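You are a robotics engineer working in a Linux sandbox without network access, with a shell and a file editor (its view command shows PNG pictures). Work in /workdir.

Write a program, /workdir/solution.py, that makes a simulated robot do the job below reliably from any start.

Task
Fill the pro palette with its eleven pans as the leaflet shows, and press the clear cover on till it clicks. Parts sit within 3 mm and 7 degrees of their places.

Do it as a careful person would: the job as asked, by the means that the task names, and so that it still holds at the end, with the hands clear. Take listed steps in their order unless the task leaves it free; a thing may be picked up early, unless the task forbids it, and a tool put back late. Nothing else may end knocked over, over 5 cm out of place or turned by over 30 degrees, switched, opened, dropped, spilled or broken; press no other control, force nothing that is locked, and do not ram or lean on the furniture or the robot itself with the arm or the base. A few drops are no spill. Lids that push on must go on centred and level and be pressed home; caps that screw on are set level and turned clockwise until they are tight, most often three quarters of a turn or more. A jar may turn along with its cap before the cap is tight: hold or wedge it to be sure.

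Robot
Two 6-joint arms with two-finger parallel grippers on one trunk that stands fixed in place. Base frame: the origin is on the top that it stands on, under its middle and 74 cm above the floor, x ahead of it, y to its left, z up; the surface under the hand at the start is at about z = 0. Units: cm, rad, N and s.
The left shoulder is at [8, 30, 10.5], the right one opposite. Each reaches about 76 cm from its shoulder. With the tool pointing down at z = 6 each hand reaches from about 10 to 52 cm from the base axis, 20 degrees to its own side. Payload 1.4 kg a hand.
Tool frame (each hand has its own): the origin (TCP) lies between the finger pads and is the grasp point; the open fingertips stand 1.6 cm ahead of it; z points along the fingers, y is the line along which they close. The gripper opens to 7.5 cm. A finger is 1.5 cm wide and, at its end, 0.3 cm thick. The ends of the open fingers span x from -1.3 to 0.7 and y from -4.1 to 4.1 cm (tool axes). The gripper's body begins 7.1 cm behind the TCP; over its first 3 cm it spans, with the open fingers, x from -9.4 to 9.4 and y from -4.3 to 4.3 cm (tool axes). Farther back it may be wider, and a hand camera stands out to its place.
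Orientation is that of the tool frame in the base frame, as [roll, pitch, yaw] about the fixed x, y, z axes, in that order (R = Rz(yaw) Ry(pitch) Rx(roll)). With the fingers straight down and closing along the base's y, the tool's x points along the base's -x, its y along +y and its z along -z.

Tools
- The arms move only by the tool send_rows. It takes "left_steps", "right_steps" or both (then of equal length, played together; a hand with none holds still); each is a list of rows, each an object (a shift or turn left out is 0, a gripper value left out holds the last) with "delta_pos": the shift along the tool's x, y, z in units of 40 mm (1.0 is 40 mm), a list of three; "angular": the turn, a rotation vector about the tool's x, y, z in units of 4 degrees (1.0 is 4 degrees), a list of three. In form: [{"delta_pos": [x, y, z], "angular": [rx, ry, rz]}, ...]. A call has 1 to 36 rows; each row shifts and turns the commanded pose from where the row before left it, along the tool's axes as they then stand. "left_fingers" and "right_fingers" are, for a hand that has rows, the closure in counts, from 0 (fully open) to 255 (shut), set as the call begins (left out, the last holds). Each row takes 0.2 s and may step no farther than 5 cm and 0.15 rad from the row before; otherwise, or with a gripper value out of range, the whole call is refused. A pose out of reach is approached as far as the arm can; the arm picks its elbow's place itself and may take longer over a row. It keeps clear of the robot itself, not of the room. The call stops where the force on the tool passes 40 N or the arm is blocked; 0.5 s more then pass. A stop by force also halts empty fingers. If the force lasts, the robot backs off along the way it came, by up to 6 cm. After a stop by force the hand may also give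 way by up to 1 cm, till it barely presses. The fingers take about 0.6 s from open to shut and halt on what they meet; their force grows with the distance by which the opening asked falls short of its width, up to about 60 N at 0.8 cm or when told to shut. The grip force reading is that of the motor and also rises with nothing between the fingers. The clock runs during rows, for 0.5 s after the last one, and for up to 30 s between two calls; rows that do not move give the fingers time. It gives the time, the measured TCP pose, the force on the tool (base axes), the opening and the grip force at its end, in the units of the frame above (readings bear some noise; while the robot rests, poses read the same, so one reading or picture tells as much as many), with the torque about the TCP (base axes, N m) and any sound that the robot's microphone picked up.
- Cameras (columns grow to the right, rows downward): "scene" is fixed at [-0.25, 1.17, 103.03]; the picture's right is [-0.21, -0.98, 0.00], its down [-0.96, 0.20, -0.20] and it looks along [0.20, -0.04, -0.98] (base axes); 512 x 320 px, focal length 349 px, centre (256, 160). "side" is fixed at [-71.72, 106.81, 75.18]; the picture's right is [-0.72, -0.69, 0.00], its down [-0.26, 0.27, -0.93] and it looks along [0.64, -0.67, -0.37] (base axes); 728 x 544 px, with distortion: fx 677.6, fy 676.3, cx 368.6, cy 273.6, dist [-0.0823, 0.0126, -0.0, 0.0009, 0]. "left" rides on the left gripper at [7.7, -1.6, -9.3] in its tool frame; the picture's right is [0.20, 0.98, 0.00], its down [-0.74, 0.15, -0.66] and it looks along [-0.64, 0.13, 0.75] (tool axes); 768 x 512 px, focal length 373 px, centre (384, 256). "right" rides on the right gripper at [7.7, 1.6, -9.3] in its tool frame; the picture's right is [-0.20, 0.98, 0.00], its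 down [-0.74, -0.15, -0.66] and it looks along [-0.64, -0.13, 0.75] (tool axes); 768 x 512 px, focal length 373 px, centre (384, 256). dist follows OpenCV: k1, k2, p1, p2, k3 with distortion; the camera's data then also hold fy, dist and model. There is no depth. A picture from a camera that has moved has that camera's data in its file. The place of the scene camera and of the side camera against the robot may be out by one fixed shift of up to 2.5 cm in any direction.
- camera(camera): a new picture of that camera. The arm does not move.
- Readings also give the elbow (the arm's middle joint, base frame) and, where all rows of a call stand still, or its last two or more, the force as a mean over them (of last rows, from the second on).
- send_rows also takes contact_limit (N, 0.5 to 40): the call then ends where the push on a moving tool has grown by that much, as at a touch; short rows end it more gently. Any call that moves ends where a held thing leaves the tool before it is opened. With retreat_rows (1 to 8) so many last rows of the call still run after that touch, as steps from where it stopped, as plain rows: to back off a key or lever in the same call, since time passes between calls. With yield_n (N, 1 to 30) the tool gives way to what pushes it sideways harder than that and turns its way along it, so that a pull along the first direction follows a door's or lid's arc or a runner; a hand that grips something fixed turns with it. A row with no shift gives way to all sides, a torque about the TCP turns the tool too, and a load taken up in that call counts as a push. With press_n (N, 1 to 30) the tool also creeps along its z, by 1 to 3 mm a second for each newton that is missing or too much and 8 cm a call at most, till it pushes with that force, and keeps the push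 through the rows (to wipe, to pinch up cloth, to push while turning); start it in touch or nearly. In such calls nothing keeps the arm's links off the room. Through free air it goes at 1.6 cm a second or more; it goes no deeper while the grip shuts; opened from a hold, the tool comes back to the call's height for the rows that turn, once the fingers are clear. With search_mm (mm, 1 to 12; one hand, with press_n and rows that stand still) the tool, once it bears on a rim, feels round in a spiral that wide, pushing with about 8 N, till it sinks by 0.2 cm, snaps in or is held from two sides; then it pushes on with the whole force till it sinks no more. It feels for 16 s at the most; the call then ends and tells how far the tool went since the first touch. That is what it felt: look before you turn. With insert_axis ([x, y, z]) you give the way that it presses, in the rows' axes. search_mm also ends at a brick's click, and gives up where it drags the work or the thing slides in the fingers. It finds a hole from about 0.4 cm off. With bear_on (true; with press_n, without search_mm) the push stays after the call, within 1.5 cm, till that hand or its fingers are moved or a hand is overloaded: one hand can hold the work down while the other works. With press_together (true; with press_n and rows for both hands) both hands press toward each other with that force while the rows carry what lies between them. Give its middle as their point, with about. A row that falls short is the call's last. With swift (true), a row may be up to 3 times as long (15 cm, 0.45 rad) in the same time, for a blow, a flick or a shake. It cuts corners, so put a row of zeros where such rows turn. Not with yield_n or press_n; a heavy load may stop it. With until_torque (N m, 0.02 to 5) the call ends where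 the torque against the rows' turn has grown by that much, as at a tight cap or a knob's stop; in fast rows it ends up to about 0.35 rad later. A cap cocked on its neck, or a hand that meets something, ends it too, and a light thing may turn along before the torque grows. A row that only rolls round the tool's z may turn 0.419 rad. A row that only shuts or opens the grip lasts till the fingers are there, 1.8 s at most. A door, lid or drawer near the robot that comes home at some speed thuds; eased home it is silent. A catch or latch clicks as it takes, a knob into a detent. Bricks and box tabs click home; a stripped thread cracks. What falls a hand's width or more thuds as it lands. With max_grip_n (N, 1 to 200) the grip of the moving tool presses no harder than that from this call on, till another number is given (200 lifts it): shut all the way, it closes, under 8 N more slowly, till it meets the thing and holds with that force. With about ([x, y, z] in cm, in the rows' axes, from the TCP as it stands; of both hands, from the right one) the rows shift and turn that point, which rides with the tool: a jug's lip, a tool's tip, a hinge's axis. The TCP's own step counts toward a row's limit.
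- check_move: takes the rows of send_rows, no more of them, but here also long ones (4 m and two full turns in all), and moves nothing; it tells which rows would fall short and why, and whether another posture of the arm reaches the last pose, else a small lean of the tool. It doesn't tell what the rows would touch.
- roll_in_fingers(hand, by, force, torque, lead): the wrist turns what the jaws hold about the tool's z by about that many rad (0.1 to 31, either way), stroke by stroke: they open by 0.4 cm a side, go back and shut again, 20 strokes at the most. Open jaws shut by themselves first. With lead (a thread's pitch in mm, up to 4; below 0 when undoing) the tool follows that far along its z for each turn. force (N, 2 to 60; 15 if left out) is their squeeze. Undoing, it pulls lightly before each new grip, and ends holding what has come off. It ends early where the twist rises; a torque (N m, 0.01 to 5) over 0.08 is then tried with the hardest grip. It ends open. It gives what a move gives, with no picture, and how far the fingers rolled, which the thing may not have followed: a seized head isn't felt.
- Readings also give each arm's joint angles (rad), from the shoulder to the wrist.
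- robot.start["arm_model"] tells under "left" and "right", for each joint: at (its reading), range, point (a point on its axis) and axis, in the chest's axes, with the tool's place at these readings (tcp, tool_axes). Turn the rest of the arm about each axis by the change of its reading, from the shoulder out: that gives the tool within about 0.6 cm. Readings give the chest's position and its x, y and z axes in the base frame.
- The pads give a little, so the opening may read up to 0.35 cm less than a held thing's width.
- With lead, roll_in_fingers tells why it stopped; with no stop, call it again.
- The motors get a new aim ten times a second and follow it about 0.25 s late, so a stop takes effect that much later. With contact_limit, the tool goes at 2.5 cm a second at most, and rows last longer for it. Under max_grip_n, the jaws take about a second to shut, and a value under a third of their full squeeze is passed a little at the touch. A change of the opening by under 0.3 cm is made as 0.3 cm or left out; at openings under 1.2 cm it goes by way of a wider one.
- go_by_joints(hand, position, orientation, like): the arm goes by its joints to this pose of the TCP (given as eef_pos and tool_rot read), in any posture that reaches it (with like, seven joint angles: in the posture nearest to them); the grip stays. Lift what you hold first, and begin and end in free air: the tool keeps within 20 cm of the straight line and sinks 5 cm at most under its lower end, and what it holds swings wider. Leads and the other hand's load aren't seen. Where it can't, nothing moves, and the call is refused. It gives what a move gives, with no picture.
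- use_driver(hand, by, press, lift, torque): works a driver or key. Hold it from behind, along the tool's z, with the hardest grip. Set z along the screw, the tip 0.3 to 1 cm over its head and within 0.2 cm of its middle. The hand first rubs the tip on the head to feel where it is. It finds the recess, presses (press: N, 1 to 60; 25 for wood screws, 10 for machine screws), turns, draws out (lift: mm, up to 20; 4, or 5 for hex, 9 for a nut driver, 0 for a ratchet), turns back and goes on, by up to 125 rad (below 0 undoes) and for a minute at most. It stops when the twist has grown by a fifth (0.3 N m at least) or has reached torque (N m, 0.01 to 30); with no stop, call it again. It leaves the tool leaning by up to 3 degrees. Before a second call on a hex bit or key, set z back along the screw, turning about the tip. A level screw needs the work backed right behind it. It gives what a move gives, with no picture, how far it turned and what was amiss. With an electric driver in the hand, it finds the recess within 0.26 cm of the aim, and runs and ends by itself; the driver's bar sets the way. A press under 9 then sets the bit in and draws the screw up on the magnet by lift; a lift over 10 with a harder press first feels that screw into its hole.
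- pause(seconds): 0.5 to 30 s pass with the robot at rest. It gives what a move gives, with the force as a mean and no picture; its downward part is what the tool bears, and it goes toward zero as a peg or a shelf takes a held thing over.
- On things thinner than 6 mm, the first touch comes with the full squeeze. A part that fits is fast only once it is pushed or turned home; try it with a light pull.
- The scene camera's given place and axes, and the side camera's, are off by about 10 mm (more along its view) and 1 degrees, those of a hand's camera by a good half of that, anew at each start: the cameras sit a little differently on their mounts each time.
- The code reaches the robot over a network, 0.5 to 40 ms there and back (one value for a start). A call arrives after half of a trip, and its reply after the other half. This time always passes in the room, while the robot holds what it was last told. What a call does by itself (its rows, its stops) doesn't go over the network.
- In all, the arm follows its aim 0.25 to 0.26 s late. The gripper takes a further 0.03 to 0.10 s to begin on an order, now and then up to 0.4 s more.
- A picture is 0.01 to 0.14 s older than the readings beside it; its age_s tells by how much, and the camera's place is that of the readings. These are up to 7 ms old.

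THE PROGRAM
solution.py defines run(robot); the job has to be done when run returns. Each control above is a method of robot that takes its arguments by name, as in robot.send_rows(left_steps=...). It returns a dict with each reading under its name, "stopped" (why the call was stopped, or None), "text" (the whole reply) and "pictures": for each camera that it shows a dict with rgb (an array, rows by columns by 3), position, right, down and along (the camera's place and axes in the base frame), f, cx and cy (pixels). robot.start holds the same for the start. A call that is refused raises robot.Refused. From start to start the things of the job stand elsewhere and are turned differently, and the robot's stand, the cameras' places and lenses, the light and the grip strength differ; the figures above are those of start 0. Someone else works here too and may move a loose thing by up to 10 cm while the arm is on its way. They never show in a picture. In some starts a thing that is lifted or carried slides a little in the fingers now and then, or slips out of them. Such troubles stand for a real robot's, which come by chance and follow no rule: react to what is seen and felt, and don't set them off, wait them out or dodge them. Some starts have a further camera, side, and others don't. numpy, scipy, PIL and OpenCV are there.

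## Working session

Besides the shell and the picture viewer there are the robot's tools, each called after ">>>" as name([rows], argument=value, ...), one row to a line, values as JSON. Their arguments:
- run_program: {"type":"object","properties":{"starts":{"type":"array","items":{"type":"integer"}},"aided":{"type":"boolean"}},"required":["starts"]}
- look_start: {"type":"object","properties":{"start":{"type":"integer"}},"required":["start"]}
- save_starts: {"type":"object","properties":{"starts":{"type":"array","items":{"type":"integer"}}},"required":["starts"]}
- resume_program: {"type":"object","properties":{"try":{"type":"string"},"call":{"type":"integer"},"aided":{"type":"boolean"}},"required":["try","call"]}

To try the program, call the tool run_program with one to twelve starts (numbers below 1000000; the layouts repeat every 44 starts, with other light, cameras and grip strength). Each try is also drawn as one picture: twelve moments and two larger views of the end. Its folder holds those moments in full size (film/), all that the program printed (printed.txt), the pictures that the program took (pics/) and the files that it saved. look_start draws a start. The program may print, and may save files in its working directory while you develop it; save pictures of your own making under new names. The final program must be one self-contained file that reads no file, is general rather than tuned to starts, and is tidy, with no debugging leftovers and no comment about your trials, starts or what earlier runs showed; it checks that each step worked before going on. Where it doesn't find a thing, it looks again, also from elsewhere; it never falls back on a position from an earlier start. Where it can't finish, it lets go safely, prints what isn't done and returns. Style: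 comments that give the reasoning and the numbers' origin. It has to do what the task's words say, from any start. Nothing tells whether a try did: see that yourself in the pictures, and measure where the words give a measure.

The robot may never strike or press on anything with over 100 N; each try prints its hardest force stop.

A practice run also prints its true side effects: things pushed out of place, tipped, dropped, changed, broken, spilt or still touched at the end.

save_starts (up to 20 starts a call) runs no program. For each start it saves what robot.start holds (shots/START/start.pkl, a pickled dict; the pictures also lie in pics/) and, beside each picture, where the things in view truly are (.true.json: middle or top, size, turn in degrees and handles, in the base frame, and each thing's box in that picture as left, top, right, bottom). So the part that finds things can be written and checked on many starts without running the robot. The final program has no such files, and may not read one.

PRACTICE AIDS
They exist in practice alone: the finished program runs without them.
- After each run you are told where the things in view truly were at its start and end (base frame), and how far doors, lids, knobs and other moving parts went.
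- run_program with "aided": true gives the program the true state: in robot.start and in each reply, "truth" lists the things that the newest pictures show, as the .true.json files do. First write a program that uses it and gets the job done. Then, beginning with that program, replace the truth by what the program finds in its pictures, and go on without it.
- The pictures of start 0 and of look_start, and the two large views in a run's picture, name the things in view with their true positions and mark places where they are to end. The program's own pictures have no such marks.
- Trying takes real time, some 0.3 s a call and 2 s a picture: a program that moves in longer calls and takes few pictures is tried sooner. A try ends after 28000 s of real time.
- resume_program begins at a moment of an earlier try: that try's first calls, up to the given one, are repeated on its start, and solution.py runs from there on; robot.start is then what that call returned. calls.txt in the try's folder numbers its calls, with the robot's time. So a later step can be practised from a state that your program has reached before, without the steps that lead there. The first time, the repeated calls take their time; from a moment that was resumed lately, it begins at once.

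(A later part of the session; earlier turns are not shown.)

```bash
cd /workdir; cat src/a_geom.py src/b_things.py src/c_vision.py
```

```text
import functools
import itertools

import cv2
import numpy as np
from scipy.spatial.transform import Rotation

DEG = np.pi / 180


# ---------------------------------------------------------------- poses

def rx(a):
    c, s = np.cos(a), np.sin(a)
    return np.array([[1, 0, 0], [0, c, -s], [0, s, c]])


def ry(a):
    c, s = np.cos(a), np.sin(a)
    return np.array([[c, 0, s], [0, 1, 0], [-s, 0, c]])


def rz(a):
    c, s = np.cos(a), np.sin(a)
    return np.array([[c, -s, 0], [s, c, 0], [0, 0, 1]])


def frame(R=np.eye(3), p=(0, 0, 0)):
    T = np.eye(4)
    T[:3, :3], T[:3, 3] = R, p
    return T


def shift(x=0, y=0, z=0):
    return frame(p=(x, y, z))


def inv(T):
    return frame(T[:3, :3].T, -T[:3, :3].T @ T[:3, 3])


def apply(T, points):
    return np.asarray(points) @ T[:3, :3].T + T[:3, 3]


def to_pose(d):
    """The pose of a shift (cm) and a rotation vector (rad)."""
    return frame(cv2.Rodrigues(np.array(d[3:], float))[0], d[:3])


def to_vector(T):
    return np.r_[T[:3, 3], Rotation.from_matrix(T[:3, :3]).as_rotvec()]


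def yaw_of(T):
    return np.arctan2(T[1, 0], T[0, 0])


def tilt_of(T):
    return np.arccos(np.clip(T[2, 2], -1, 1))


def wrap(a, period=2 * np.pi):
    return (a + period / 2) % period - period / 2


def unit(v):
    v = np.asarray(v, float)
    return v / np.maximum(np.linalg.norm(v, axis=-1, keepdims=True), 1e-9)


def grid(*axes):
    return np.stack(np.meshgrid(*axes), -1).reshape(-1, len(axes))


def span(half, step):
    return np.arange(-round(half / step), round(half / step) + 1) * step


def level(T):
    return frame(rz(yaw_of(T)), T[:3, 3])


def pointing_down(yaw, pitch=0.0):
    """Tool axes with the fingers down; the hand faces `yaw`, and `pitch` swings the tips that way."""
    return rz(yaw) @ ry(-pitch) @ np.diag([-1.0, 1, -1])


# ---------------------------------------------------------------- arm geometry
# Lengths and joint ranges are those of robot.start["arm_model"]; the arms mirror each other.

SIDE = {"left": 1.0, "right": -1.0}
UPPER_ARM, FOREARM, WRIST, HAND = 26.4, (24.5, 6.0), 7.4, (16.63, 4.4)
Q_LOW = np.array([-2.583, -1.536, 0.035, -1.536, 0.035, -2.059])
Q_HIGH = np.array([3.019, 2.059, 3.054, 1.536, 3.107, 2.059])
TOOL_IN_FLANGE = np.array([[0, 0, 1.0], [0, 1, 0], [-1, 0, 0]])


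def shoulder(hand):
    return np.array([6, 30 * SIDE[hand], 10.49])


def chain(hand, q):
    """The tool's pose, and a point on and the direction of each joint's axis."""
    s = SIDE[hand]
    R1 = rz(-s * q[0])
    p2 = shoulder(hand) + R1 @ [2, 0, 0]
    R2 = R1 @ ry(q[1])
    p3 = p2 + R2 @ [0, 0, UPPER_ARM]
    R3 = R2 @ ry(q[2] - np.pi / 2)
    p4 = p3 + R3 @ [FOREARM[0], 0, FOREARM[1]]
    R4 = R3 @ ry(q[3])
    p5 = p4 + R4 @ [WRIST, 0, 0]
    R5 = R4 @ rz(s * (q[4] - np.pi / 2))
    R6 = R5 @ rx(-s * q[5])
    tool = frame(R6 @ TOOL_IN_FLANGE, p5 + R6 @ [HAND[0], 0, -HAND[1]])
    points = np.array([shoulder(hand), p2, p3, p4, p5, p5])
    axes = np.array([[0, 0, -s], R1[:, 1], R1[:, 1], R1[:, 1], s * R4[:, 2], -s * R5[:, 0]])
    return tool, points, axes


def forward(hand, q):
    return chain(hand, q)[0]


def inverse(hand, T):
    """The elbow-up joint angles for a tool pose, or None beyond the arm's length."""
    s, R = SIDE[hand], T[:3, :3]
    wrist = T[:3, 3] - HAND[0] * R[:, 2] - HAND[1] * R[:, 0] - shoulder(hand)
    swing = np.arctan2(wrist[1], wrist[0])
    M = rz(-swing) @ R @ TOOL_IN_FLANGE.T
    dip = np.arctan2(-M[2, 0], M[0, 0])
    r = np.hypot(wrist[0], wrist[1]) - 2 - WRIST * np.cos(dip)
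    z = wrist[2] + WRIST * np.sin(dip)
    fore = np.hypot(*FOREARM)
    cosine = (r * r + z * z - UPPER_ARM ** 2 - fore ** 2) / (2 * UPPER_ARM * fore)
    if abs(cosine) > 1:
        return None
    bend = np.arccos(cosine)
    q2 = np.arctan2(r, z) - np.arctan2(fore * np.sin(bend), UPPER_ARM + fore * cosine)
    q3 = bend + np.arctan2(FOREARM[1], FOREARM[0])
    return np.array([-s * swing, q2, q3, dip - q2 - q3 + np.pi / 2,
                     np.pi / 2 + s * np.arcsin(np.clip(M[1, 0], -1, 1)), -s * np.arctan2(-M[1, 2], M[1, 1])])


def gravity_torque(hand, q):
    """Rough joint torques (N m) from the links' weight; only their pattern matters, for the sag."""
    tool, p, axes = chain(hand, q)
    centres = np.array([(p[1] + p[2]) / 2, (p[2] + p[3]) / 2, (p[3] + p[4]) / 2, p[4], apply(tool, [-4, 0, -10])])
    weights = 9.81 * np.array([1.5, 1.0, 0.45, 0.4, 0.8])
    torque = np.zeros(6)
    for j in range(1, 6):
        lever = weights[j - 1:] @ (centres[j - 1:] - p[j]) / 100
        torque[j] = lever[0] * axes[j, 1] - lever[1] * axes[j, 0]
    return torque


def jacobian(hand, q, at):
    """Shift of the point `at` and turn (base axes) for a radian of each joint."""
    _, p, axes = chain(hand, q)
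    return np.vstack([np.cross(axes, at - p).T, axes.T])


# ---------------------------------------------------------------- the things
# Sizes (cm) were measured in hand-camera pictures. Each thing's frame has z up and its origin in
# the middle of its top face; the leaflet's lies in the middle of its foot.

BOARD_TOP = 0.8
BOARD_HALF, BOARD_MIDDLE = (14.0, 28.0), 5.0   # its brackets hold the palette 5 cm off its middle
PALETTE_TOP = 2.8
INSERT_HALF = (6.265, 9.465)      # the palette's raised middle, which holds the wells
CASE_HALF = (6.6, 9.8)            # the palette's outline, and the cover's
CASE_EDGE = 0.95                  # how far under the top that outline shows
PAN_HEIGHT = 1.4
PAN_RIM = 0.14                    # bare metal round the colour
LIT_RIM = 0.155                   # a round pan's rim shows wider where the fingers don't shade it
WELL_PLAY = 0.04                  # a well is this much wider than its pan on each side
SEAT_DEPTH = 0.6                  # how far a pan sinks into its well, and the cover over the insert
COVER_HEIGHT = 2.0                # without its handle
BAND_WIDTH = 0.32                 # the gold frame on its top
HANDLE_HALF, HANDLE_HEIGHT = (0.8, 2.25), 1.4
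GOLD = np.array([178.0, 155, 88])
LEAFLET_HALF, LEAFLET_LENGTH, LEAFLET_LEAN = 21.0, 30.7, 30 * DEG
# The leaflet's eight pictures: from, to (to the left), from, to (up the sheet), darkness.
LEAFLET_PRINT = [(11.3, 20, 3, 11.3, 0.45), (1, 9.4, 3.5, 7.5, 0.3), (-9.2, -0.9, 5.2, 9.7, 0.6),
                 (-19.7, -10.6, 3.9, 10, 0.65), (11, 19, 17.2, 22, 0.8), (1, 9.3, 16.9, 22, 0.45),
                 (-9.2, -0.9, 16.9, 22, 0.45), (-19.2, -10.9, 16.9, 22, 0.45)]


def circle(radius, z=0.0, count=40):
    """Points on an outline and their outward normals."""
    a = (np.arange(count) + 0.5) * 2 * np.pi / count
    out = np.c_[np.cos(a), np.sin(a), np.zeros(count)]
    return radius * out + [0, 0, z], out


def rectangle(half_x, half_y, z=0.0, count=10, corner=0.3):
    """As circle(), with `count` points a side and none within `corner` of a corner."""
    points, normals = [], []
    for nx, ny in ((1, 0), (0, 1), (-1, 0), (0, -1)):
        along = np.linspace(-1, 1, count)[:, None] * ((half_y if nx else half_x) - corner)
        points.append([nx * half_x, ny * half_y, z] + along * [-ny, nx, 0])
        normals.append(np.tile([nx, ny, 0.0], (count, 1)))
    return np.vstack(points), np.vstack(normals)


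class Part:
    """A pan or the cover: a flat block that has a seat on the palette."""

    def __init__(self, name, colour, half, height, seat, is_round=False):
        self.name, self.colour, self.half, self.height = name, np.array(colour, float), half, height
        self.is_round, self.is_cover = is_round, name == "cover"
        self.seat = shift(*seat, height - SEAT_DEPTH)  # its pose in the palette's frame when it is home
        self.pose = None                               # where it was last seen, in the base frame
        self.doubt = np.inf                            # and how far that may be out
        self.seated = False

    def note(self, pose, doubt):
        """Takes a new sighting, turned as nearly like the last one as its symmetry allows."""
        if self.is_round:
            pose = pose @ frame(rz(-yaw_of(pose)))
        elif self.pose is not None:
            pose = max((pose @ frame(rz(turn)) for turn in self.symmetry), key=lambda T: T[:3, 0] @ self.pose[:3, 0])
        self.pose, self.doubt = level(pose) if tilt_of(pose) < 2.5 * DEG else pose, doubt

    def outline(self, grow=0.0, z=0.0):
        if self.is_round:
            return circle(self.half[0] + grow, z)
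        return rectangle(self.half[0] + grow, self.half[1] + grow, z)

    def inlay(self, held=False):
        return self.outline(-LIT_RIM if self.is_round and not held else -PAN_RIM)

    def hull(self, grow=0.0):
        if self.is_round:
            ring = circle(self.half[0] + grow, 0, 12)[0]
        else:
            ring = rectangle(self.half[0] + grow, self.half[1] + grow, 0, 4, 0)[0]
        return np.vstack([ring, ring - [0, 0, self.height]])

    @property
    def symmetry(self):
        """The turns about z after which it looks the same."""
        count = 24 if self.is_round else 4 if self.half[0] == self.half[1] else 2
        return np.arange(count) * 2 * np.pi / count


def make_pans():
    """The pans in the leaflet's order (its steps 2 to 5), each with the well that it shows for it.

    The palette's x runs from the row of small round wells to the big ones. The colours are RGB
    in pictures that are balanced so that the fingers come out grey.
    """
    small, big, oblong = (1.4, 1.4), (2.6, 2.6), (1.4, 2.6)
    table = [("highlighter", (218, 213, 197), oblong, (4.1, -6.4), False),
             ("contour", (82, 56, 47), oblong, (4.1, -0.2), False),
             ("face powder", (174, 147, 117), big, (3.0, 6.3), True),
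             ("orange lip", (190, 106, 51), small, (0, -7.6), False),
             ("pink lip", (203, 126, 164), small, (0, -3.3), False),
             ("red lip", (148, 47, 53), small, (0, 1.0), False),
             ("green shadow", (89, 119, 47), small, (-4.2, 0), True),
             ("purple shadow", (97, 60, 144), small, (-4.2, 3.8), True),
             ("teal shadow", (43, 133, 134), small, (-4.2, 7.6), True),
             ("yellow shadow", (200, 173, 49), small, (-4.2, -7.6), True),
             ("blue shadow", (49, 69, 148), small, (-4.2, -3.8), True)]
    return [Part(name + " pan", colour, half, PAN_HEIGHT, well, is_round) for name, colour, half, well, is_round in table]


def on_leaflet(left, up):
    """Points of the leaning sheet in the leaflet's frame."""
    return np.c_[up * np.sin(LEAFLET_LEAN), left, up * np.cos(LEAFLET_LEAN)]


# ---------------------------------------------------------------- fitting models to edges

FOCAL, CENTRE, WIDTH, HEIGHT = 373.0, np.array([383.5, 255.5]), 768, 512
GREY = np.ones(3) / 3


def project(points):
    return points[..., :2] / np.maximum(points[..., 2:], 0.5) * FOCAL + CENTRE


def sample(image, xy):
    xy = np.asarray(xy, np.float32)
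    return cv2.remap(image, xy[..., 0], xy[..., 1], cv2.INTER_CUBIC, borderMode=cv2.BORDER_REPLICATE)


def chroma(colour):
    """The direction in RGB in which this colour differs from grey."""
    return unit(colour - np.mean(colour))


class Edges:
    """Points on a model's edges, with the edge's direction, the way out across it, and the mix
    of R, G and B that rises on that way out. A rise beyond `ceiling` belongs to the background;
    `play` (cm) is how far the edge may be from where the model has it."""

    def __init__(self, points, out, rises, along=None, ceiling=np.inf, play=0.0):
        self.points, self.out = points, out
        self.rises = np.broadcast_to(rises, points.shape)
        self.along = np.c_[-out[:, 1], out[:, 0], out[:, 2] * 0] if along is None else along
        self.ceiling, self.play = np.broadcast_to(ceiling, len(points)), np.broadcast_to(play, len(points))

    def __getitem__(self, keep):
        return Edges(**{name: values[keep] for name, values in vars(self).items()})

    def __add__(self, other):
        return Edges(**{name: np.concatenate([values, getattr(other, name)]) for name, values in vars(self).items()})

    def in_picture(self, T):
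        """Pixel places and outward pixel normals when the model stands at T before the camera."""
        u = project(apply(T, self.points))
        t = project(apply(T, self.points + 0.01 * self.along)) - u
        n = unit(np.c_[t[:, 1], -t[:, 0]])
        out = project(apply(T, self.points + 0.01 * self.out)) - u
        return u, n * np.sign((n * out).sum(1))[:, None]


def cover_up(mask, points, margin=3):
    """Marks in the mask what the hull of these points (camera frame) hides."""
    if (points[:, 2] > 1).all():
        hull = cv2.convexHull(np.round(project(points)).astype(np.int32))
        cv2.fillConvexPoly(mask, hull, 1)
        cv2.polylines(mask, [hull], True, 1, 2 * margin)


def visible(mask, u):
    x, y = np.round(np.clip(u, 0, [WIDTH - 1, HEIGHT - 1])).astype(int).T
    return (x > 3) & (x < WIDTH - 4) & (y > 3) & (y < HEIGHT - 4) & (mask[y, x] == 0)


def find_edges(image, u, n, edges, reach):
    """How far along its normal the steepest rise lies from each point (px), and how steep it is."""
    s = np.arange(-reach - 1, reach + 1.01, 0.5)
    line = u[:, None] + s[None, :, None] * n[:, None]
    side = np.c_[-n[:, 1], n[:, 0]][:, None]
    profile = np.einsum("ijk,ik->ij", sum(sample(image, line + a * side) for a in (-1.2, 0, 1.2)) / 3, edges.rises)
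    profile = np.minimum(profile, edges.ceiling[:, None])
    slope, s = profile[:, 2:] - profile[:, :-2], s[1:-1]
    peak = (slope[:, 1:-1] >= slope[:, :-2]) & (slope[:, 1:-1] >= slope[:, 2:])
    score = np.where(peak, slope[:, 1:-1] * np.exp(-0.5 * (s[1:-1] / reach) ** 2), 0)
    rows, i = np.arange(len(u)), score.argmax(1) + 1
    before, top, after = slope[rows, i - 1], slope[rows, i], slope[rows, i + 1]
    offset = s[i] + np.clip(0.25 * (before - after) / np.minimum(before - 2 * top + after, -1e-6), -0.5, 0.5)
    return offset, np.where(score.max(1) > 0, top, 0)


class Fit:
    """A model's pose before the camera, drawn onto the picture's edges.

    `spread` says how far the guess may be out (cm and rad, in the model's axes); `reaches` are
    the search distances (px) of the passes. Afterwards `match` is the share of the visible edge
    points that lie on an edge, `seen` their number, and `information` the inverse covariance.
    """

    def __init__(self, image, mask, edges, guess, spread, reaches, weakest=2.0):
        self.pose, self.match, self.seen, self.information = guess, 0.0, 0, np.zeros((6, 6))
        prior = np.diag(1 / np.square(spread))
        for reach in reaches:
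            u, n = edges.in_picture(self.pose)
            keep = visible(mask, u) & (apply(self.pose, edges.points)[:, 2] > 2)
            self.seen = int(keep.sum())
            if self.seen < 8:
                self.match = 0.0
                return
            points, u, n = edges.points[keep], u[keep], n[keep]
            offset, strength = find_edges(image, u, n, edges[keep], reach)
            target, found = u + offset[:, None] * n, strength > weakest
            # Edges are good to about 0.2 px, but neighbours err alike: count each as 0.6 px.
            play = edges.play[keep] * FOCAL / apply(self.pose, points)[:, 2]
            sigma = max(0.6, reach / 4) + 2 * play
            for soft in (reach / 2, reach / 4, reach / 5, reach / 5):
                P = apply(self.pose, points)
                miss = ((project(P) - target) * n).sum(1)
                grad = FOCAL / P[:, 2:] * np.c_[n, -(n * P[:, :2]).sum(1) / P[:, 2]] @ self.pose[:3, :3]
                J = np.c_[grad, np.cross(points, grad)]
                weight = found / (1 + (miss / (soft + play)) ** 2) / sigma ** 2
                self.information = J.T @ (weight[:, None] * J)
                pull = J.T @ (weight * miss) + prior @ to_vector(inv(guess) @ self.pose)
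                self.pose = self.pose @ to_pose(-np.linalg.solve(self.information + prior, pull))
            self.match = float(np.mean(found & (np.abs(miss) < 0.8 + play)))


def slide(image, mask, edges, poses, shifts, blur, cap):
    """A coarse, wide search: which of these poses, shifted, has the picture rise most across the edges."""
    soft = np.log(cv2.GaussianBlur(image, (0, 0), blur) + 10)
    gx, gy = (cv2.Sobel(soft, cv2.CV_32F, a, 1 - a) / 8 * (mask == 0)[..., None] for a in (1, 0))
    best, best_score = poses[0], -np.inf
    for T in poses:
        n = edges.in_picture(T)[1]
        u = project(apply(T, edges.points)[None] + shifts[:, None]).astype(np.float32)
        along_x, along_y = (cv2.remap(g, u[..., 0], u[..., 1], cv2.INTER_NEAREST) for g in (gx, gy))
        rise = np.einsum("ijk,jk->ij", along_x, n[:, :1] * edges.rises) + np.einsum("ijk,jk->ij", along_y, n[:, 1:] * edges.rises)
        score = np.clip(rise, -cap, cap).mean(1)
        if score.max() > best_score:
            best, best_score = frame(p=shifts[score.argmax()]) @ T, score.max()
    return best


# ---------------------------------------------------------------- the fingers in the picture
# Corners of one finger as (x, outward from its pad, z) in the tool frame, triangulated from both
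# hand cameras: the tip's three, then two up the edge that faces the camera, two up the far edge.
FINGER = np.array([[0.495, 0.001, 1.385], [0.565, 0.268, 1.422], [-0.541, 0, 1.37],
                   [0.575, 0.753, -1.336], [0.59, 1.859, -4.0], [-1.873, 0.008, -0.1], [-3.779, 0.14, -2.2]])
TIP = 1.4


def nominal_mount(hand):
    """The hand camera in the tool frame, as the robot's description gives it."""
    s = SIDE[hand]
    along = unit([-0.643, 0.133 * s, 0.754])
    right = np.array([0.2035 * s, 0.979, 0])
    right = unit(right - along * (right @ along))
    return frame(np.array([right, np.cross(along, right), along]).T, [7.73, -1.59 * s, -9.32])


def finger_edges(gap):
    """The outline of the open, dark fingers against a lighter ground."""
    points, along, out = [], [], []
    for s in (1, -1):
        corner = FINGER * [1, s, 1] + [0, s * gap / 2, 0]
        for a, b, count, start, end, way in ((0, 1, 2, 0.3, 0.7, (0, 0, 1)), (1, 3, 10, 0.1, 0.93, (0, s, 0)),
                                             (3, 4, 12, 0.07, 1, (0, s, 0)), (0, 2, 5, 0.2, 0.85, (0, -s, 0)),
                                             (2, 5, 8, 0.12, 1, (0, -s, 0)), (5, 6, 8, 0, 1, (0, -s, 0))):
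            points.append(corner[a] + np.linspace(start, end, count)[:, None] * (corner[b] - corner[a]))
            along += [corner[b] - corner[a]] * count
            out += [way] * count
    return Edges(np.vstack(points), np.array(out, float), GREY, np.array(along))


def finger_mask(mount, gap):
    """What the fingers and the gripper's body hide."""
    mask = np.zeros((HEIGHT, WIDTH), np.uint8)
    tip = np.vstack([FINGER[[0, 1, 2, 3, 5]], [[0.6, 0, -1.4], [-0.55, 0.27, 1.4], [-2.9, 0.75, -1.3]]])
    root = np.vstack([FINGER[[3, 4, 5, 6]], [[0.6, 0, -1.4], [0.7, 0, -6.5], [0.7, 2.6, -5.6], [-8.2, 0, -7]]])
    for s, part in itertools.product((1, -1), (tip, root)):
        cover_up(mask, apply(inv(mount), part * [1, s, 1] + [0, s * gap / 2, 0]))
    mask[430:] = 1
    return mask


def prepare(rgb):
    return cv2.GaussianBlur(np.asarray(rgb, np.float32), (0, 0), 0.6)


def fit_mount(hand, image, gap):
    """The tool's pose before its camera, from the open fingers' outline."""
    edges, free = finger_edges(gap), np.zeros((HEIGHT, WIDTH), np.uint8)
    shifts = grid(span(1.75, 0.125), span(1.75, 0.125), span(2.2, 0.2))
    guess = slide(image, free, edges, [inv(nominal_mount(hand))], shifts, 2.5, 0.06)
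    return Fit(image, free, edges, guess, [0.5, 0.5, 0.5, 0.008, 0.008, 0.008], (10, 6, 3, 2, 2), 6)
```

```bash
cd /workdir; cat src/e_find.py src/g_scene.py
```

```text
# ---------------------------------------------------------------- finding things

class View:
    """A hand-camera picture, white-balanced on the grey fingers, with the readings that go with it."""

    def __init__(self, arm, rgb):
        self.hand, self.calibration, self.q, self.slack = arm.hand, arm.calibration, arm.q, arm.slack
        self.mask = finger_mask(self.calibration.mount(self.hand), arm.gap)
        image = prepare(rgb)
        white = image[:400][cv2.erode(self.mask, np.ones((25, 25), np.uint8))[:400] > 0].mean(0)
        self.image = image * (white.mean() / white)
        self.light = np.percentile(self.image[self.mask == 0].mean(1), 85)

    @property
    def camera(self):
        q = self.q + self.calibration.error(self.hand, self.q, self.slack)
        return forward(self.hand, q) @ self.calibration.mount(self.hand)

    def linear(self):
        """Blur mixes light, not pixel values: at this gamma a colour's edge shows where it truly is."""
        return 200 * (np.maximum(self.image, 0) / 200) ** 1.6

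    def on_plane(self, pixels, z):
        """Where the rays through these pixels meet a level plane (far off if they miss it)."""
        camera = self.camera
        rays = np.c_[(pixels - CENTRE) / FOCAL, np.ones(len(pixels))] @ camera[:3, :3].T
        return camera[:3, 3] + rays * (z - camera[2, 3]) / np.minimum(rays[:, 2:], -0.01)

    def scan(self, evidence, points, weights, places, yaws):
        """For a model stood at each yaw and place on the table, the evidence at its points."""
        back = inv(self.camera)
        evidence = (evidence * (self.mask == 0)).astype(np.float32)
        origins = apply(back, np.c_[places, np.zeros(len(places))]).astype(np.float32)
        scores = []
        for yaw in yaws:
            P = origins[:, None] + (points @ (back[:3, :3] @ rz(yaw)).T).astype(np.float32)
            u = np.where(P[..., 2:] > 2, project(P), -9).astype(np.float32)
            scores.append(cv2.remap(evidence, u[..., 0], u[..., 1], cv2.INTER_NEAREST) @ weights)
        return np.array(scores)


def workplace(step):
    """Places on the table that an arm can reach (60 cm from its axis, with the hand tilted out)."""
    places = grid(np.arange(-6, 64, step), span(72, step))
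    reach = np.min([np.linalg.norm(places - shoulder(hand)[:2], axis=1) for hand in SIDE], 0)
    return places[(reach < 60) & (reach > 8)]


def best_places(scores, places, yaws, count):
    """The best (score, place, yaw) of a scan, clearly apart from each other."""
    scores, best = scores.copy(), []
    for _ in range(count):
        i, j = np.unravel_index(scores.argmax(), scores.shape)
        best.append((scores[i, j], places[j], yaws[i]))
        scores[np.ix_(np.abs(wrap(yaws - yaws[i], np.pi)) < 0.4, np.linalg.norm(places - places[j], axis=1) < 4)] = -np.inf
    return best


def spread_of(fit):
    """How well the picture alone fixes a fit's place (cm)."""
    return np.sqrt(np.trace(np.linalg.inv(fit.information + np.diag([1e-2] * 3 + [1e2] * 3))[:3, :3]))


def palette_edges(pans, eye):
    """The palette's outline as seen from `eye` (its frame), its empty wells and its seated pans."""
    rims = [(INSERT_HALF, 0, 0.4), (CASE_HALF, -CASE_EDGE, 0.5), (CASE_HALF, BOARD_TOP - PALETTE_TOP, 2.2)]
    rims = [Edges(*rectangle(*half, z, 20, corner), GREY) for half, z, corner in rims]
    # On each side only the rim that stands out farthest, seen from there, meets the light board.
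    outermost = np.argmax([((rim.points - eye) * rim.out).sum(1) / (eye[2] - rim.points[:, 2]) for rim in rims], 0)
    edges = rims[0][outermost == 0] + rims[1][outermost == 1] + rims[2][outermost == 2]
    for pan in pans:
        if pan.seated:
            points, out = pan.inlay()
            edges += Edges(apply(pan.seat, points), out, -chroma(pan.colour), ceiling=0, play=WELL_PLAY)
        else:
            points, out = pan.outline(WELL_PLAY, SEAT_DEPTH - PAN_HEIGHT)
            edges += Edges(apply(pan.seat, points), out, GREY)
    return edges


def fit_palette(view, pans, guess, mask, reaches):
    edges = palette_edges(pans, inv(guess)[:3, 3])
    behind_pans = np.zeros_like(mask)
    for pan in pans:
        if pan.seated:
            cover_up(behind_pans, apply(guess @ pan.seat, pan.hull(0.1)))
    edges = edges[visible(behind_pans, edges.in_picture(guess)[0]) | (edges.points[:, 2] > 0)]
    return Fit(view.image, mask, edges, guess, [1, 1, 1, 0.06, 0.06, 0.06], reaches, view.light / 100)


def refit_palette(view, pans, guess, mask):
    """The palette's fit from a guess that may be 3 cm and 8 degrees out."""
    edges = palette_edges(pans, inv(guess)[:3, 3])[::3]
    turned = [guess @ frame(rz(yaw)) for yaw in span(8, 2) * DEG]
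    guess = slide(view.image, mask, edges, turned, grid(span(3, 0.25), span(3, 0.25), span(2.4, 1.2)), 2, 0.04)
    return fit_palette(view, pans, guess, mask, (10, 7, 5, 3, 2, 2))


def find_palette(view, pans):
    """A dark oblong with a light surround, proved by its wells. Returns its fit, or None."""
    dark = np.clip((0.62 - cv2.GaussianBlur(view.image[..., 0], (0, 0), 3) / view.light) / 0.15, -1, 1)
    inside = np.c_[grid(span(5.4, 1.8), span(8.4, 2.1)), np.full(63, PALETTE_TOP)]
    around = rectangle(CASE_HALF[0] + 2.2, CASE_HALF[1] + 2.2, BOARD_TOP + 1, 12, 0.5)[0]
    weights = np.r_[np.full(len(inside), 0.6 / len(inside)), np.full(len(around), -0.4 / len(around))]
    places, yaws = workplace(1.5), np.arange(-90, 90, 10) * DEG
    for score, place, yaw in best_places(view.scan(dark, np.vstack([inside, around]), weights, places, yaws), places, yaws, 2):
        for turn in (0, np.pi) if score > 0.45 else ():
            fit = refit_palette(view, pans, inv(view.camera) @ frame(rz(yaw + turn), (*place, PALETTE_TOP)), view.mask)
            if fit.match > 0.68 and fit.seen > 200:
                return fit
    return None


def find_leaflet(views):
    """The leaflet's pose, from its pattern of dark pictures in all these views; or None."""
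    left, up = grid(span(27, 1.5), np.arange(1.5, 26, 1.5)).T
    printed = sum(dark * (left > a) * (left < b) * (up > c) * (up < d) for a, b, c, d, dark in LEAFLET_PRINT)
    points, weights = on_leaflet(left, up), (printed - printed.mean()) / np.sum((printed - printed.mean()) ** 2)
    darkness = []
    for view in views:
        grey = cv2.GaussianBlur(view.image.mean(2), (0, 0), 3)
        darkness.append(np.clip(1 - grey / np.maximum(cv2.dilate(grey, np.ones((91, 91), np.uint8)), 1), 0, 0.6) - 0.15)
    places, yaws = grid(np.arange(36, 62, 1.5), span(48, 1.5)), span(12, 6) * DEG
    for step in (0.4, None):
        scores = sum(view.scan(dark, points, weights, places, yaws) for view, dark in zip(views, darkness))
        score, place, yaw = best_places(scores, places, yaws, 1)[0]
        if step:
            places, yaws = place + grid(span(2, step), span(2, step)), yaw + span(4.5, 1.5) * DEG
    return frame(rz(yaw), (*place, 0)), score


def fit_cover(view, guess, spread, reaches):
    """Fits both edges of the gold band; the clear body itself hardly shows."""
    inner = np.array(CASE_HALF) - BAND_WIDTH
    edges = Edges(*rectangle(*CASE_HALF, 0, 30, 0.5), -chroma(GOLD)) + Edges(*rectangle(*inner, 0, 30, 0.5), chroma(GOLD))
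    return Fit(view.image, view.mask, edges, guess, spread, reaches, view.light / 120)


def find_cover(view, places, height):
    """A thin gold frame at about this height. Returns its fit, or None."""
    gold = (view.image @ chroma(GOLD).astype(np.float32)) / (view.image.mean(2) + 20)
    band = np.clip(cv2.morphologyEx(cv2.GaussianBlur(gold, (0, 0), 1), cv2.MORPH_TOPHAT, np.ones((23, 23), np.uint8)) / 0.09 - 0.4, 0, 1)
    points = rectangle(*CASE_HALF, height, 16, 0.5)[0]
    weights, yaws = np.full(len(points), 1 / len(points)), np.arange(-90, 90, 6) * DEG
    wide, narrow = (cv2.GaussianBlur(cv2.dilate(band, np.ones((k, k), np.uint8)), (0, 0), k / 4) - 0.3 for k in (19, 7))
    best = None
    for score, place, yaw in best_places(view.scan(wide, points, weights, places, yaws), places, yaws, 4):
        if score < 0.12:
            break
        near, turns = place + grid(span(1.6, 0.2), span(1.6, 0.2)), yaw + span(6, 1.5) * DEG
        _, place, yaw = best_places(view.scan(narrow, points, weights, near, turns), near, turns, 1)[0]
        guess = inv(view.camera) @ frame(rz(yaw), (*place, height))
        fit = fit_cover(view, guess, [1, 1, 0.6, 0.06, 0.06, 0.08], (16, 12, 8, 5, 3, 2, 2))
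        if fit.match > 0.65 and fit.seen > 100 and spread_of(fit) < 0.5:
            if best is None or fit.match ** 2 * fit.seen > best.match ** 2 * best.seen:
                best = fit
    return best


def tint(colour):
    """A colour's hue and saturation as a point in a plane, whatever its brightness."""
    r, g, b = colour / max(np.mean(colour), 1)
    return np.array([r - (g + b) / 2, 0.866 * (g - b)])


def tint_error(pan, colour):
    """Under 1 for the pan's own colour: hue holds to a few degrees and saturation to a tenth."""
    own = tint(pan.colour)
    return np.linalg.norm(tint(colour) - own) / (0.06 + 0.24 * np.linalg.norm(own))


def fit_pan(view, pan, guess, shift_by, lift_by, tilt_by, reaches, held=False):
    """Fits the edge between a pan's colour and its metal rim."""
    spread = [shift_by, shift_by, lift_by, tilt_by, tilt_by, 1e-3 if pan.is_round else 0.3]
    weakest = 0.6 + 0.025 * np.linalg.norm(pan.colour - pan.colour.mean())
    edges = Edges(*pan.inlay(held), -chroma(pan.colour), ceiling=0)
    fit = Fit(view.linear, view.mask, edges, guess, spread, reaches, weakest)
    inner = project(apply(fit.pose, pan.outline(-0.7)[0]))
    inner = inner[visible(view.mask, inner)]
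    if len(inner) < 10 or fit.seen < 16 or tint_error(pan, np.median(sample(view.image, inner[None])[0], 0)) > 1:
        fit.match = 0.0
    return fit


def even_patches(view):
    """The outline and colour of each patch of even colour, at three tolerances."""
    soft = cv2.GaussianBlur(view.image, (0, 0), 0.9)
    slope = np.hypot(cv2.Sobel(soft, cv2.CV_32F, 1, 0), cv2.Sobel(soft, cv2.CV_32F, 0, 1)).max(2) / 8 / view.light
    for limit in (0.018, 0.009, 0.04):
        even = cv2.morphologyEx(((slope < limit) & (view.mask == 0)).astype(np.uint8), cv2.MORPH_OPEN, np.ones((2, 2), np.uint8))
        _, labels, boxes, _ = cv2.connectedComponentsWithStats(even, connectivity=4)
        for label, (x, y, w, h, area) in enumerate(boxes):
            if label and 20 < area < 60000 and area > 0.25 * w * h:
                patch = labels[y:y + h, x:x + w] == label
                outline = cv2.convexHull(cv2.findNonZero(patch.astype(np.uint8)))[:, 0] + [x, y]
                yield outline, np.median(soft[y:y + h, x:x + w][patch], 0)


def find_pans(view, pans, ground, hidden):
    """Each of these pans that shows in the view, with its fit.

    ground(point) is the height of what a pan would lie on there; hidden(eye, point) rules out
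    places behind the leaflet, whose print shows pans too.
    """
    camera, found = view.camera, {}
    for outline, colour in even_patches(view):
        for pan in pans:
            if tint_error(pan, colour) > 1 or (pan in found and found[pan].match > 0.9):
                continue
            middle = view.on_plane(outline, BOARD_TOP + PAN_HEIGHT).mean(0)
            top = ground(middle) + PAN_HEIGHT
            (x, y), size, angle = cv2.minAreaRect(view.on_plane(outline, top)[:, :2].astype(np.float32))
            middle = np.array([x, y, top])
            distance = np.linalg.norm(middle - camera[:3, 3])
            # The patch lacks the blurred border, some 3 px wide.
            scale = (np.sort(size) + 6 * distance / FOCAL) / (2 * np.array(pan.half))
            if distance > 60 or scale[0] < 0.45 or scale[1] < 0.6 or scale.max() > 1.8 or hidden(camera[:3, 3], middle):
                continue
            guess = inv(camera) @ frame(rz((angle + 90 * (size[0] > size[1])) * DEG), middle)
            fit = fit_lying_pan(view, pan, guess)
            if fit.match > max(0.72, found[pan].match if pan in found else 0):
                found[pan] = fit
    return found


def fit_lying_pan(view, pan, guess):
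    """Most pans lie flat, but one may lean on the board's edge or on the rim of a well."""
    reach = int(np.clip(0.45 * FOCAL / guess[2, 3], 4, 12))
    reaches = (reach, reach, (reach + 2) // 2, 2, 2)
    flat = fit_pan(view, pan, guess, 1, 0.4, 0.015, reaches)
    free = fit_pan(view, pan, flat.pose, 1, 0.5, 0.3, reaches[2:])
    if flat.match > 0.85 and (free.match < flat.match - 0.1 or tilt_of(view.camera @ free.pose) < 5 * DEG):
        return flat
    for way in np.arange(4) * np.pi / 2 if free.match < 0.9 else ():
        leaning = guess @ to_pose([0, 0, 0, 0.45 * np.cos(way), 0.45 * np.sin(way), 0])
        free = max(free, fit_pan(view, pan, leaning, 1, 0.5, 0.3, reaches), key=lambda fit: fit.match)
    return free if tilt_of(view.camera @ free.pose) < 55 * DEG else flat


# ---------------------------------------------------------------- what is known of the table

class Scene:
    """Where everything was last seen, and what that means for the arms."""

    def __init__(self, calibration):
        self.calibration = calibration
        self.pans = make_pans()
        self.cover = Part("cover", GOLD, CASE_HALF, COVER_HEIGHT, (0, 0))
        self.leaflet = None

    @property
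    def parts(self):
        return self.pans + [self.cover]

    @property
    def has_palette(self):
        return self.calibration.palette_guess is not None

    def seat_of(self, part):
        return self.calibration.palette @ part.seat

    def tall_blocks(self):
        if self.leaflet is None:  # till it is found, nothing goes farther ahead than the fingers stood at the start
            return robot_blocks() + [block(shift(72, 0, 14), (26, 100), 14)] + [block(shift(77, 0, 30), (26, 100), 16)]
        sheet = self.leaflet @ frame(ry(LEAFLET_LEAN)) @ shift(2, 0, LEAFLET_LENGTH)
        return robot_blocks() + [block(sheet, (2, LEAFLET_HALF + 0.3), LEAFLET_LENGTH, 0, 0.5)]

    def ground_blocks(self):
        palette = level(self.calibration.palette)
        return [floor(0), block(palette @ shift(BOARD_MIDDLE, 0, BOARD_TOP - PALETTE_TOP), BOARD_HALF, 3),
                block(palette @ shift(z=-0.05), CASE_HALF, 3),
                block(palette @ shift(z=1.4 - PALETTE_TOP), np.add(CASE_HALF, 0.9), 3)]  # its brackets, 1.4 cm high

    def part_blocks(self, but):
        for part in self.parts:
            if part.seated:
                part.pose = self.seat_of(part)
        return [b for part in self.parts if part is not but and part.pose is not None for b in blocks_of(part)]

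    def ground(self, point):
        """The height of what a thing would lie on there."""
        x, y, _ = apply(inv(self.calibration.palette), point)
        if abs(x) < CASE_HALF[0] and abs(y) < CASE_HALF[1]:
            return PALETTE_TOP
        return BOARD_TOP if abs(x - BOARD_MIDDLE) < BOARD_HALF[0] and abs(y) < BOARD_HALF[1] else 0.0

    def hidden(self, eye, points):
        """Whether the leaflet stands between the eye and a point."""
        if self.leaflet is None:
            return np.asarray(points)[..., 0] > 44
        back = inv(self.leaflet @ frame(ry(LEAFLET_LEAN)))
        eye, points = apply(back, eye), apply(back, points)
        crossing = eye + (points - eye) * (eye[0] / np.minimum(eye[0] - points[..., :1], -1e-6))
        return (points[..., 0] > 0) & (np.abs(crossing[..., 1]) < LEAFLET_HALF + 0.5)

    def sight(self, camera, mask, points):
        """How well a camera there would show each point: 1 up to 28 cm away, 0 from 55 cm on."""
        P = apply(inv(camera), points)
        shown = (P[:, 2] > 3) & visible(mask, project(P)) & ~self.hidden(camera[:3, 3], points)
        return shown * np.clip((55 - np.linalg.norm(P, axis=1)) / 27, 0, 1)

    def see_palette(self, view, mask, afresh=False):
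        """Fits the palette, if it shows, and lets the calibration learn from it."""
        calibration, state = self.calibration, (view.hand, view.q, view.slack)
        good = lambda fit: fit is not None and fit.match > 0.7 and fit.seen > 80
        fit = None
        if self.has_palette:
            guess = calibration.predict(*state)[0]
            fit = fit_palette(view, self.pans, guess, mask, (7, 4, 2, 2))
            if fit.seen > 200 and fit.match < 0.8:
                fit = max(fit, refit_palette(view, self.pans, guess, mask), key=lambda fit: fit.match)
        if afresh and not good(fit):
            fit = find_palette(view, self.pans)
        if not good(fit):
            return False
        if not self.has_palette:
            calibration.place_palette(view.camera @ fit.pose)
        if calibration.surprise(*state, fit) > 7:
            if fit.match < 0.8 or fit.seen < 200:
                return False
            calibration.loosen_palette(1.0)
        calibration.update(*state, fit)
        return True

    def see_parts(self, view, parts):
        """Notes where these parts lie, if the view shows them better than before or elsewhere."""
        camera = view.camera
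        fits = find_pans(view, [part for part in parts if not part.is_cover], self.ground, self.hidden)
        if self.cover in parts:
            fit = None
            if self.cover.pose is not None:
                fit = fit_cover(view, inv(camera) @ self.cover.pose, [1, 1, 0.6, 0.06, 0.06, 0.08], (16, 12, 8, 5, 3, 2, 2))
            if fit is None or (fit.seen > 100 and fit.match < 0.65):
                fit = find_cover(view, workplace(1.2), BOARD_TOP + COVER_HEIGHT)
            if fit is not None and fit.match > 0.65 and fit.seen > 100:
                fits[self.cover] = fit
        for part, fit in fits.items():
            pose, doubt = camera @ fit.pose, 0.02 * np.linalg.norm(fit.pose[:3, 3]) + spread_of(fit)
            moved = (part.pose is not None and np.linalg.norm((pose - part.pose)[:3, 3]) > doubt + part.doubt + 1
                     and self.sight(camera, view.mask, part.pose[None, :3, 3])[0] > 0.5)
            if doubt < part.doubt or moved:
                part.note(pose, doubt)

    def misfit(self, part, pose):
        """How far a part at this pose is from home: sideways, upward, tilted, turned."""
        off = inv(self.seat_of(part)) @ pose
        foot = apply(off, [0, 0, -part.height])
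        turn = 0.0 if part.is_round else wrap(yaw_of(off), part.symmetry[1])
        return np.hypot(foot[0], foot[1]), off[2, 3], tilt_of(off), abs(turn)

    def is_home(self, view, part):
        """Whether the view shows the part in its seat. Off it, a pan is 0.6 cm higher or leans by 6 degrees and more."""
        guess = inv(view.camera) @ self.seat_of(part)
        if part.is_cover:
            fit = fit_cover(view, guess, [0.3, 0.3, 0.3, 0.03, 0.03, 0.03], (8, 5, 3, 2, 2))
        else:
            fit = fit_pan(view, part, guess, 0.08, 0.3, 0.1, (7, 4, 2, 2))
        aside, above, tilt, turn = self.misfit(part, view.camera @ fit.pose)
        return fit.match > 0.7 and aside < 0.25 and abs(above) < 0.2 and tilt < (2 if part.is_cover else 5) * DEG and turn < 5 * DEG
```

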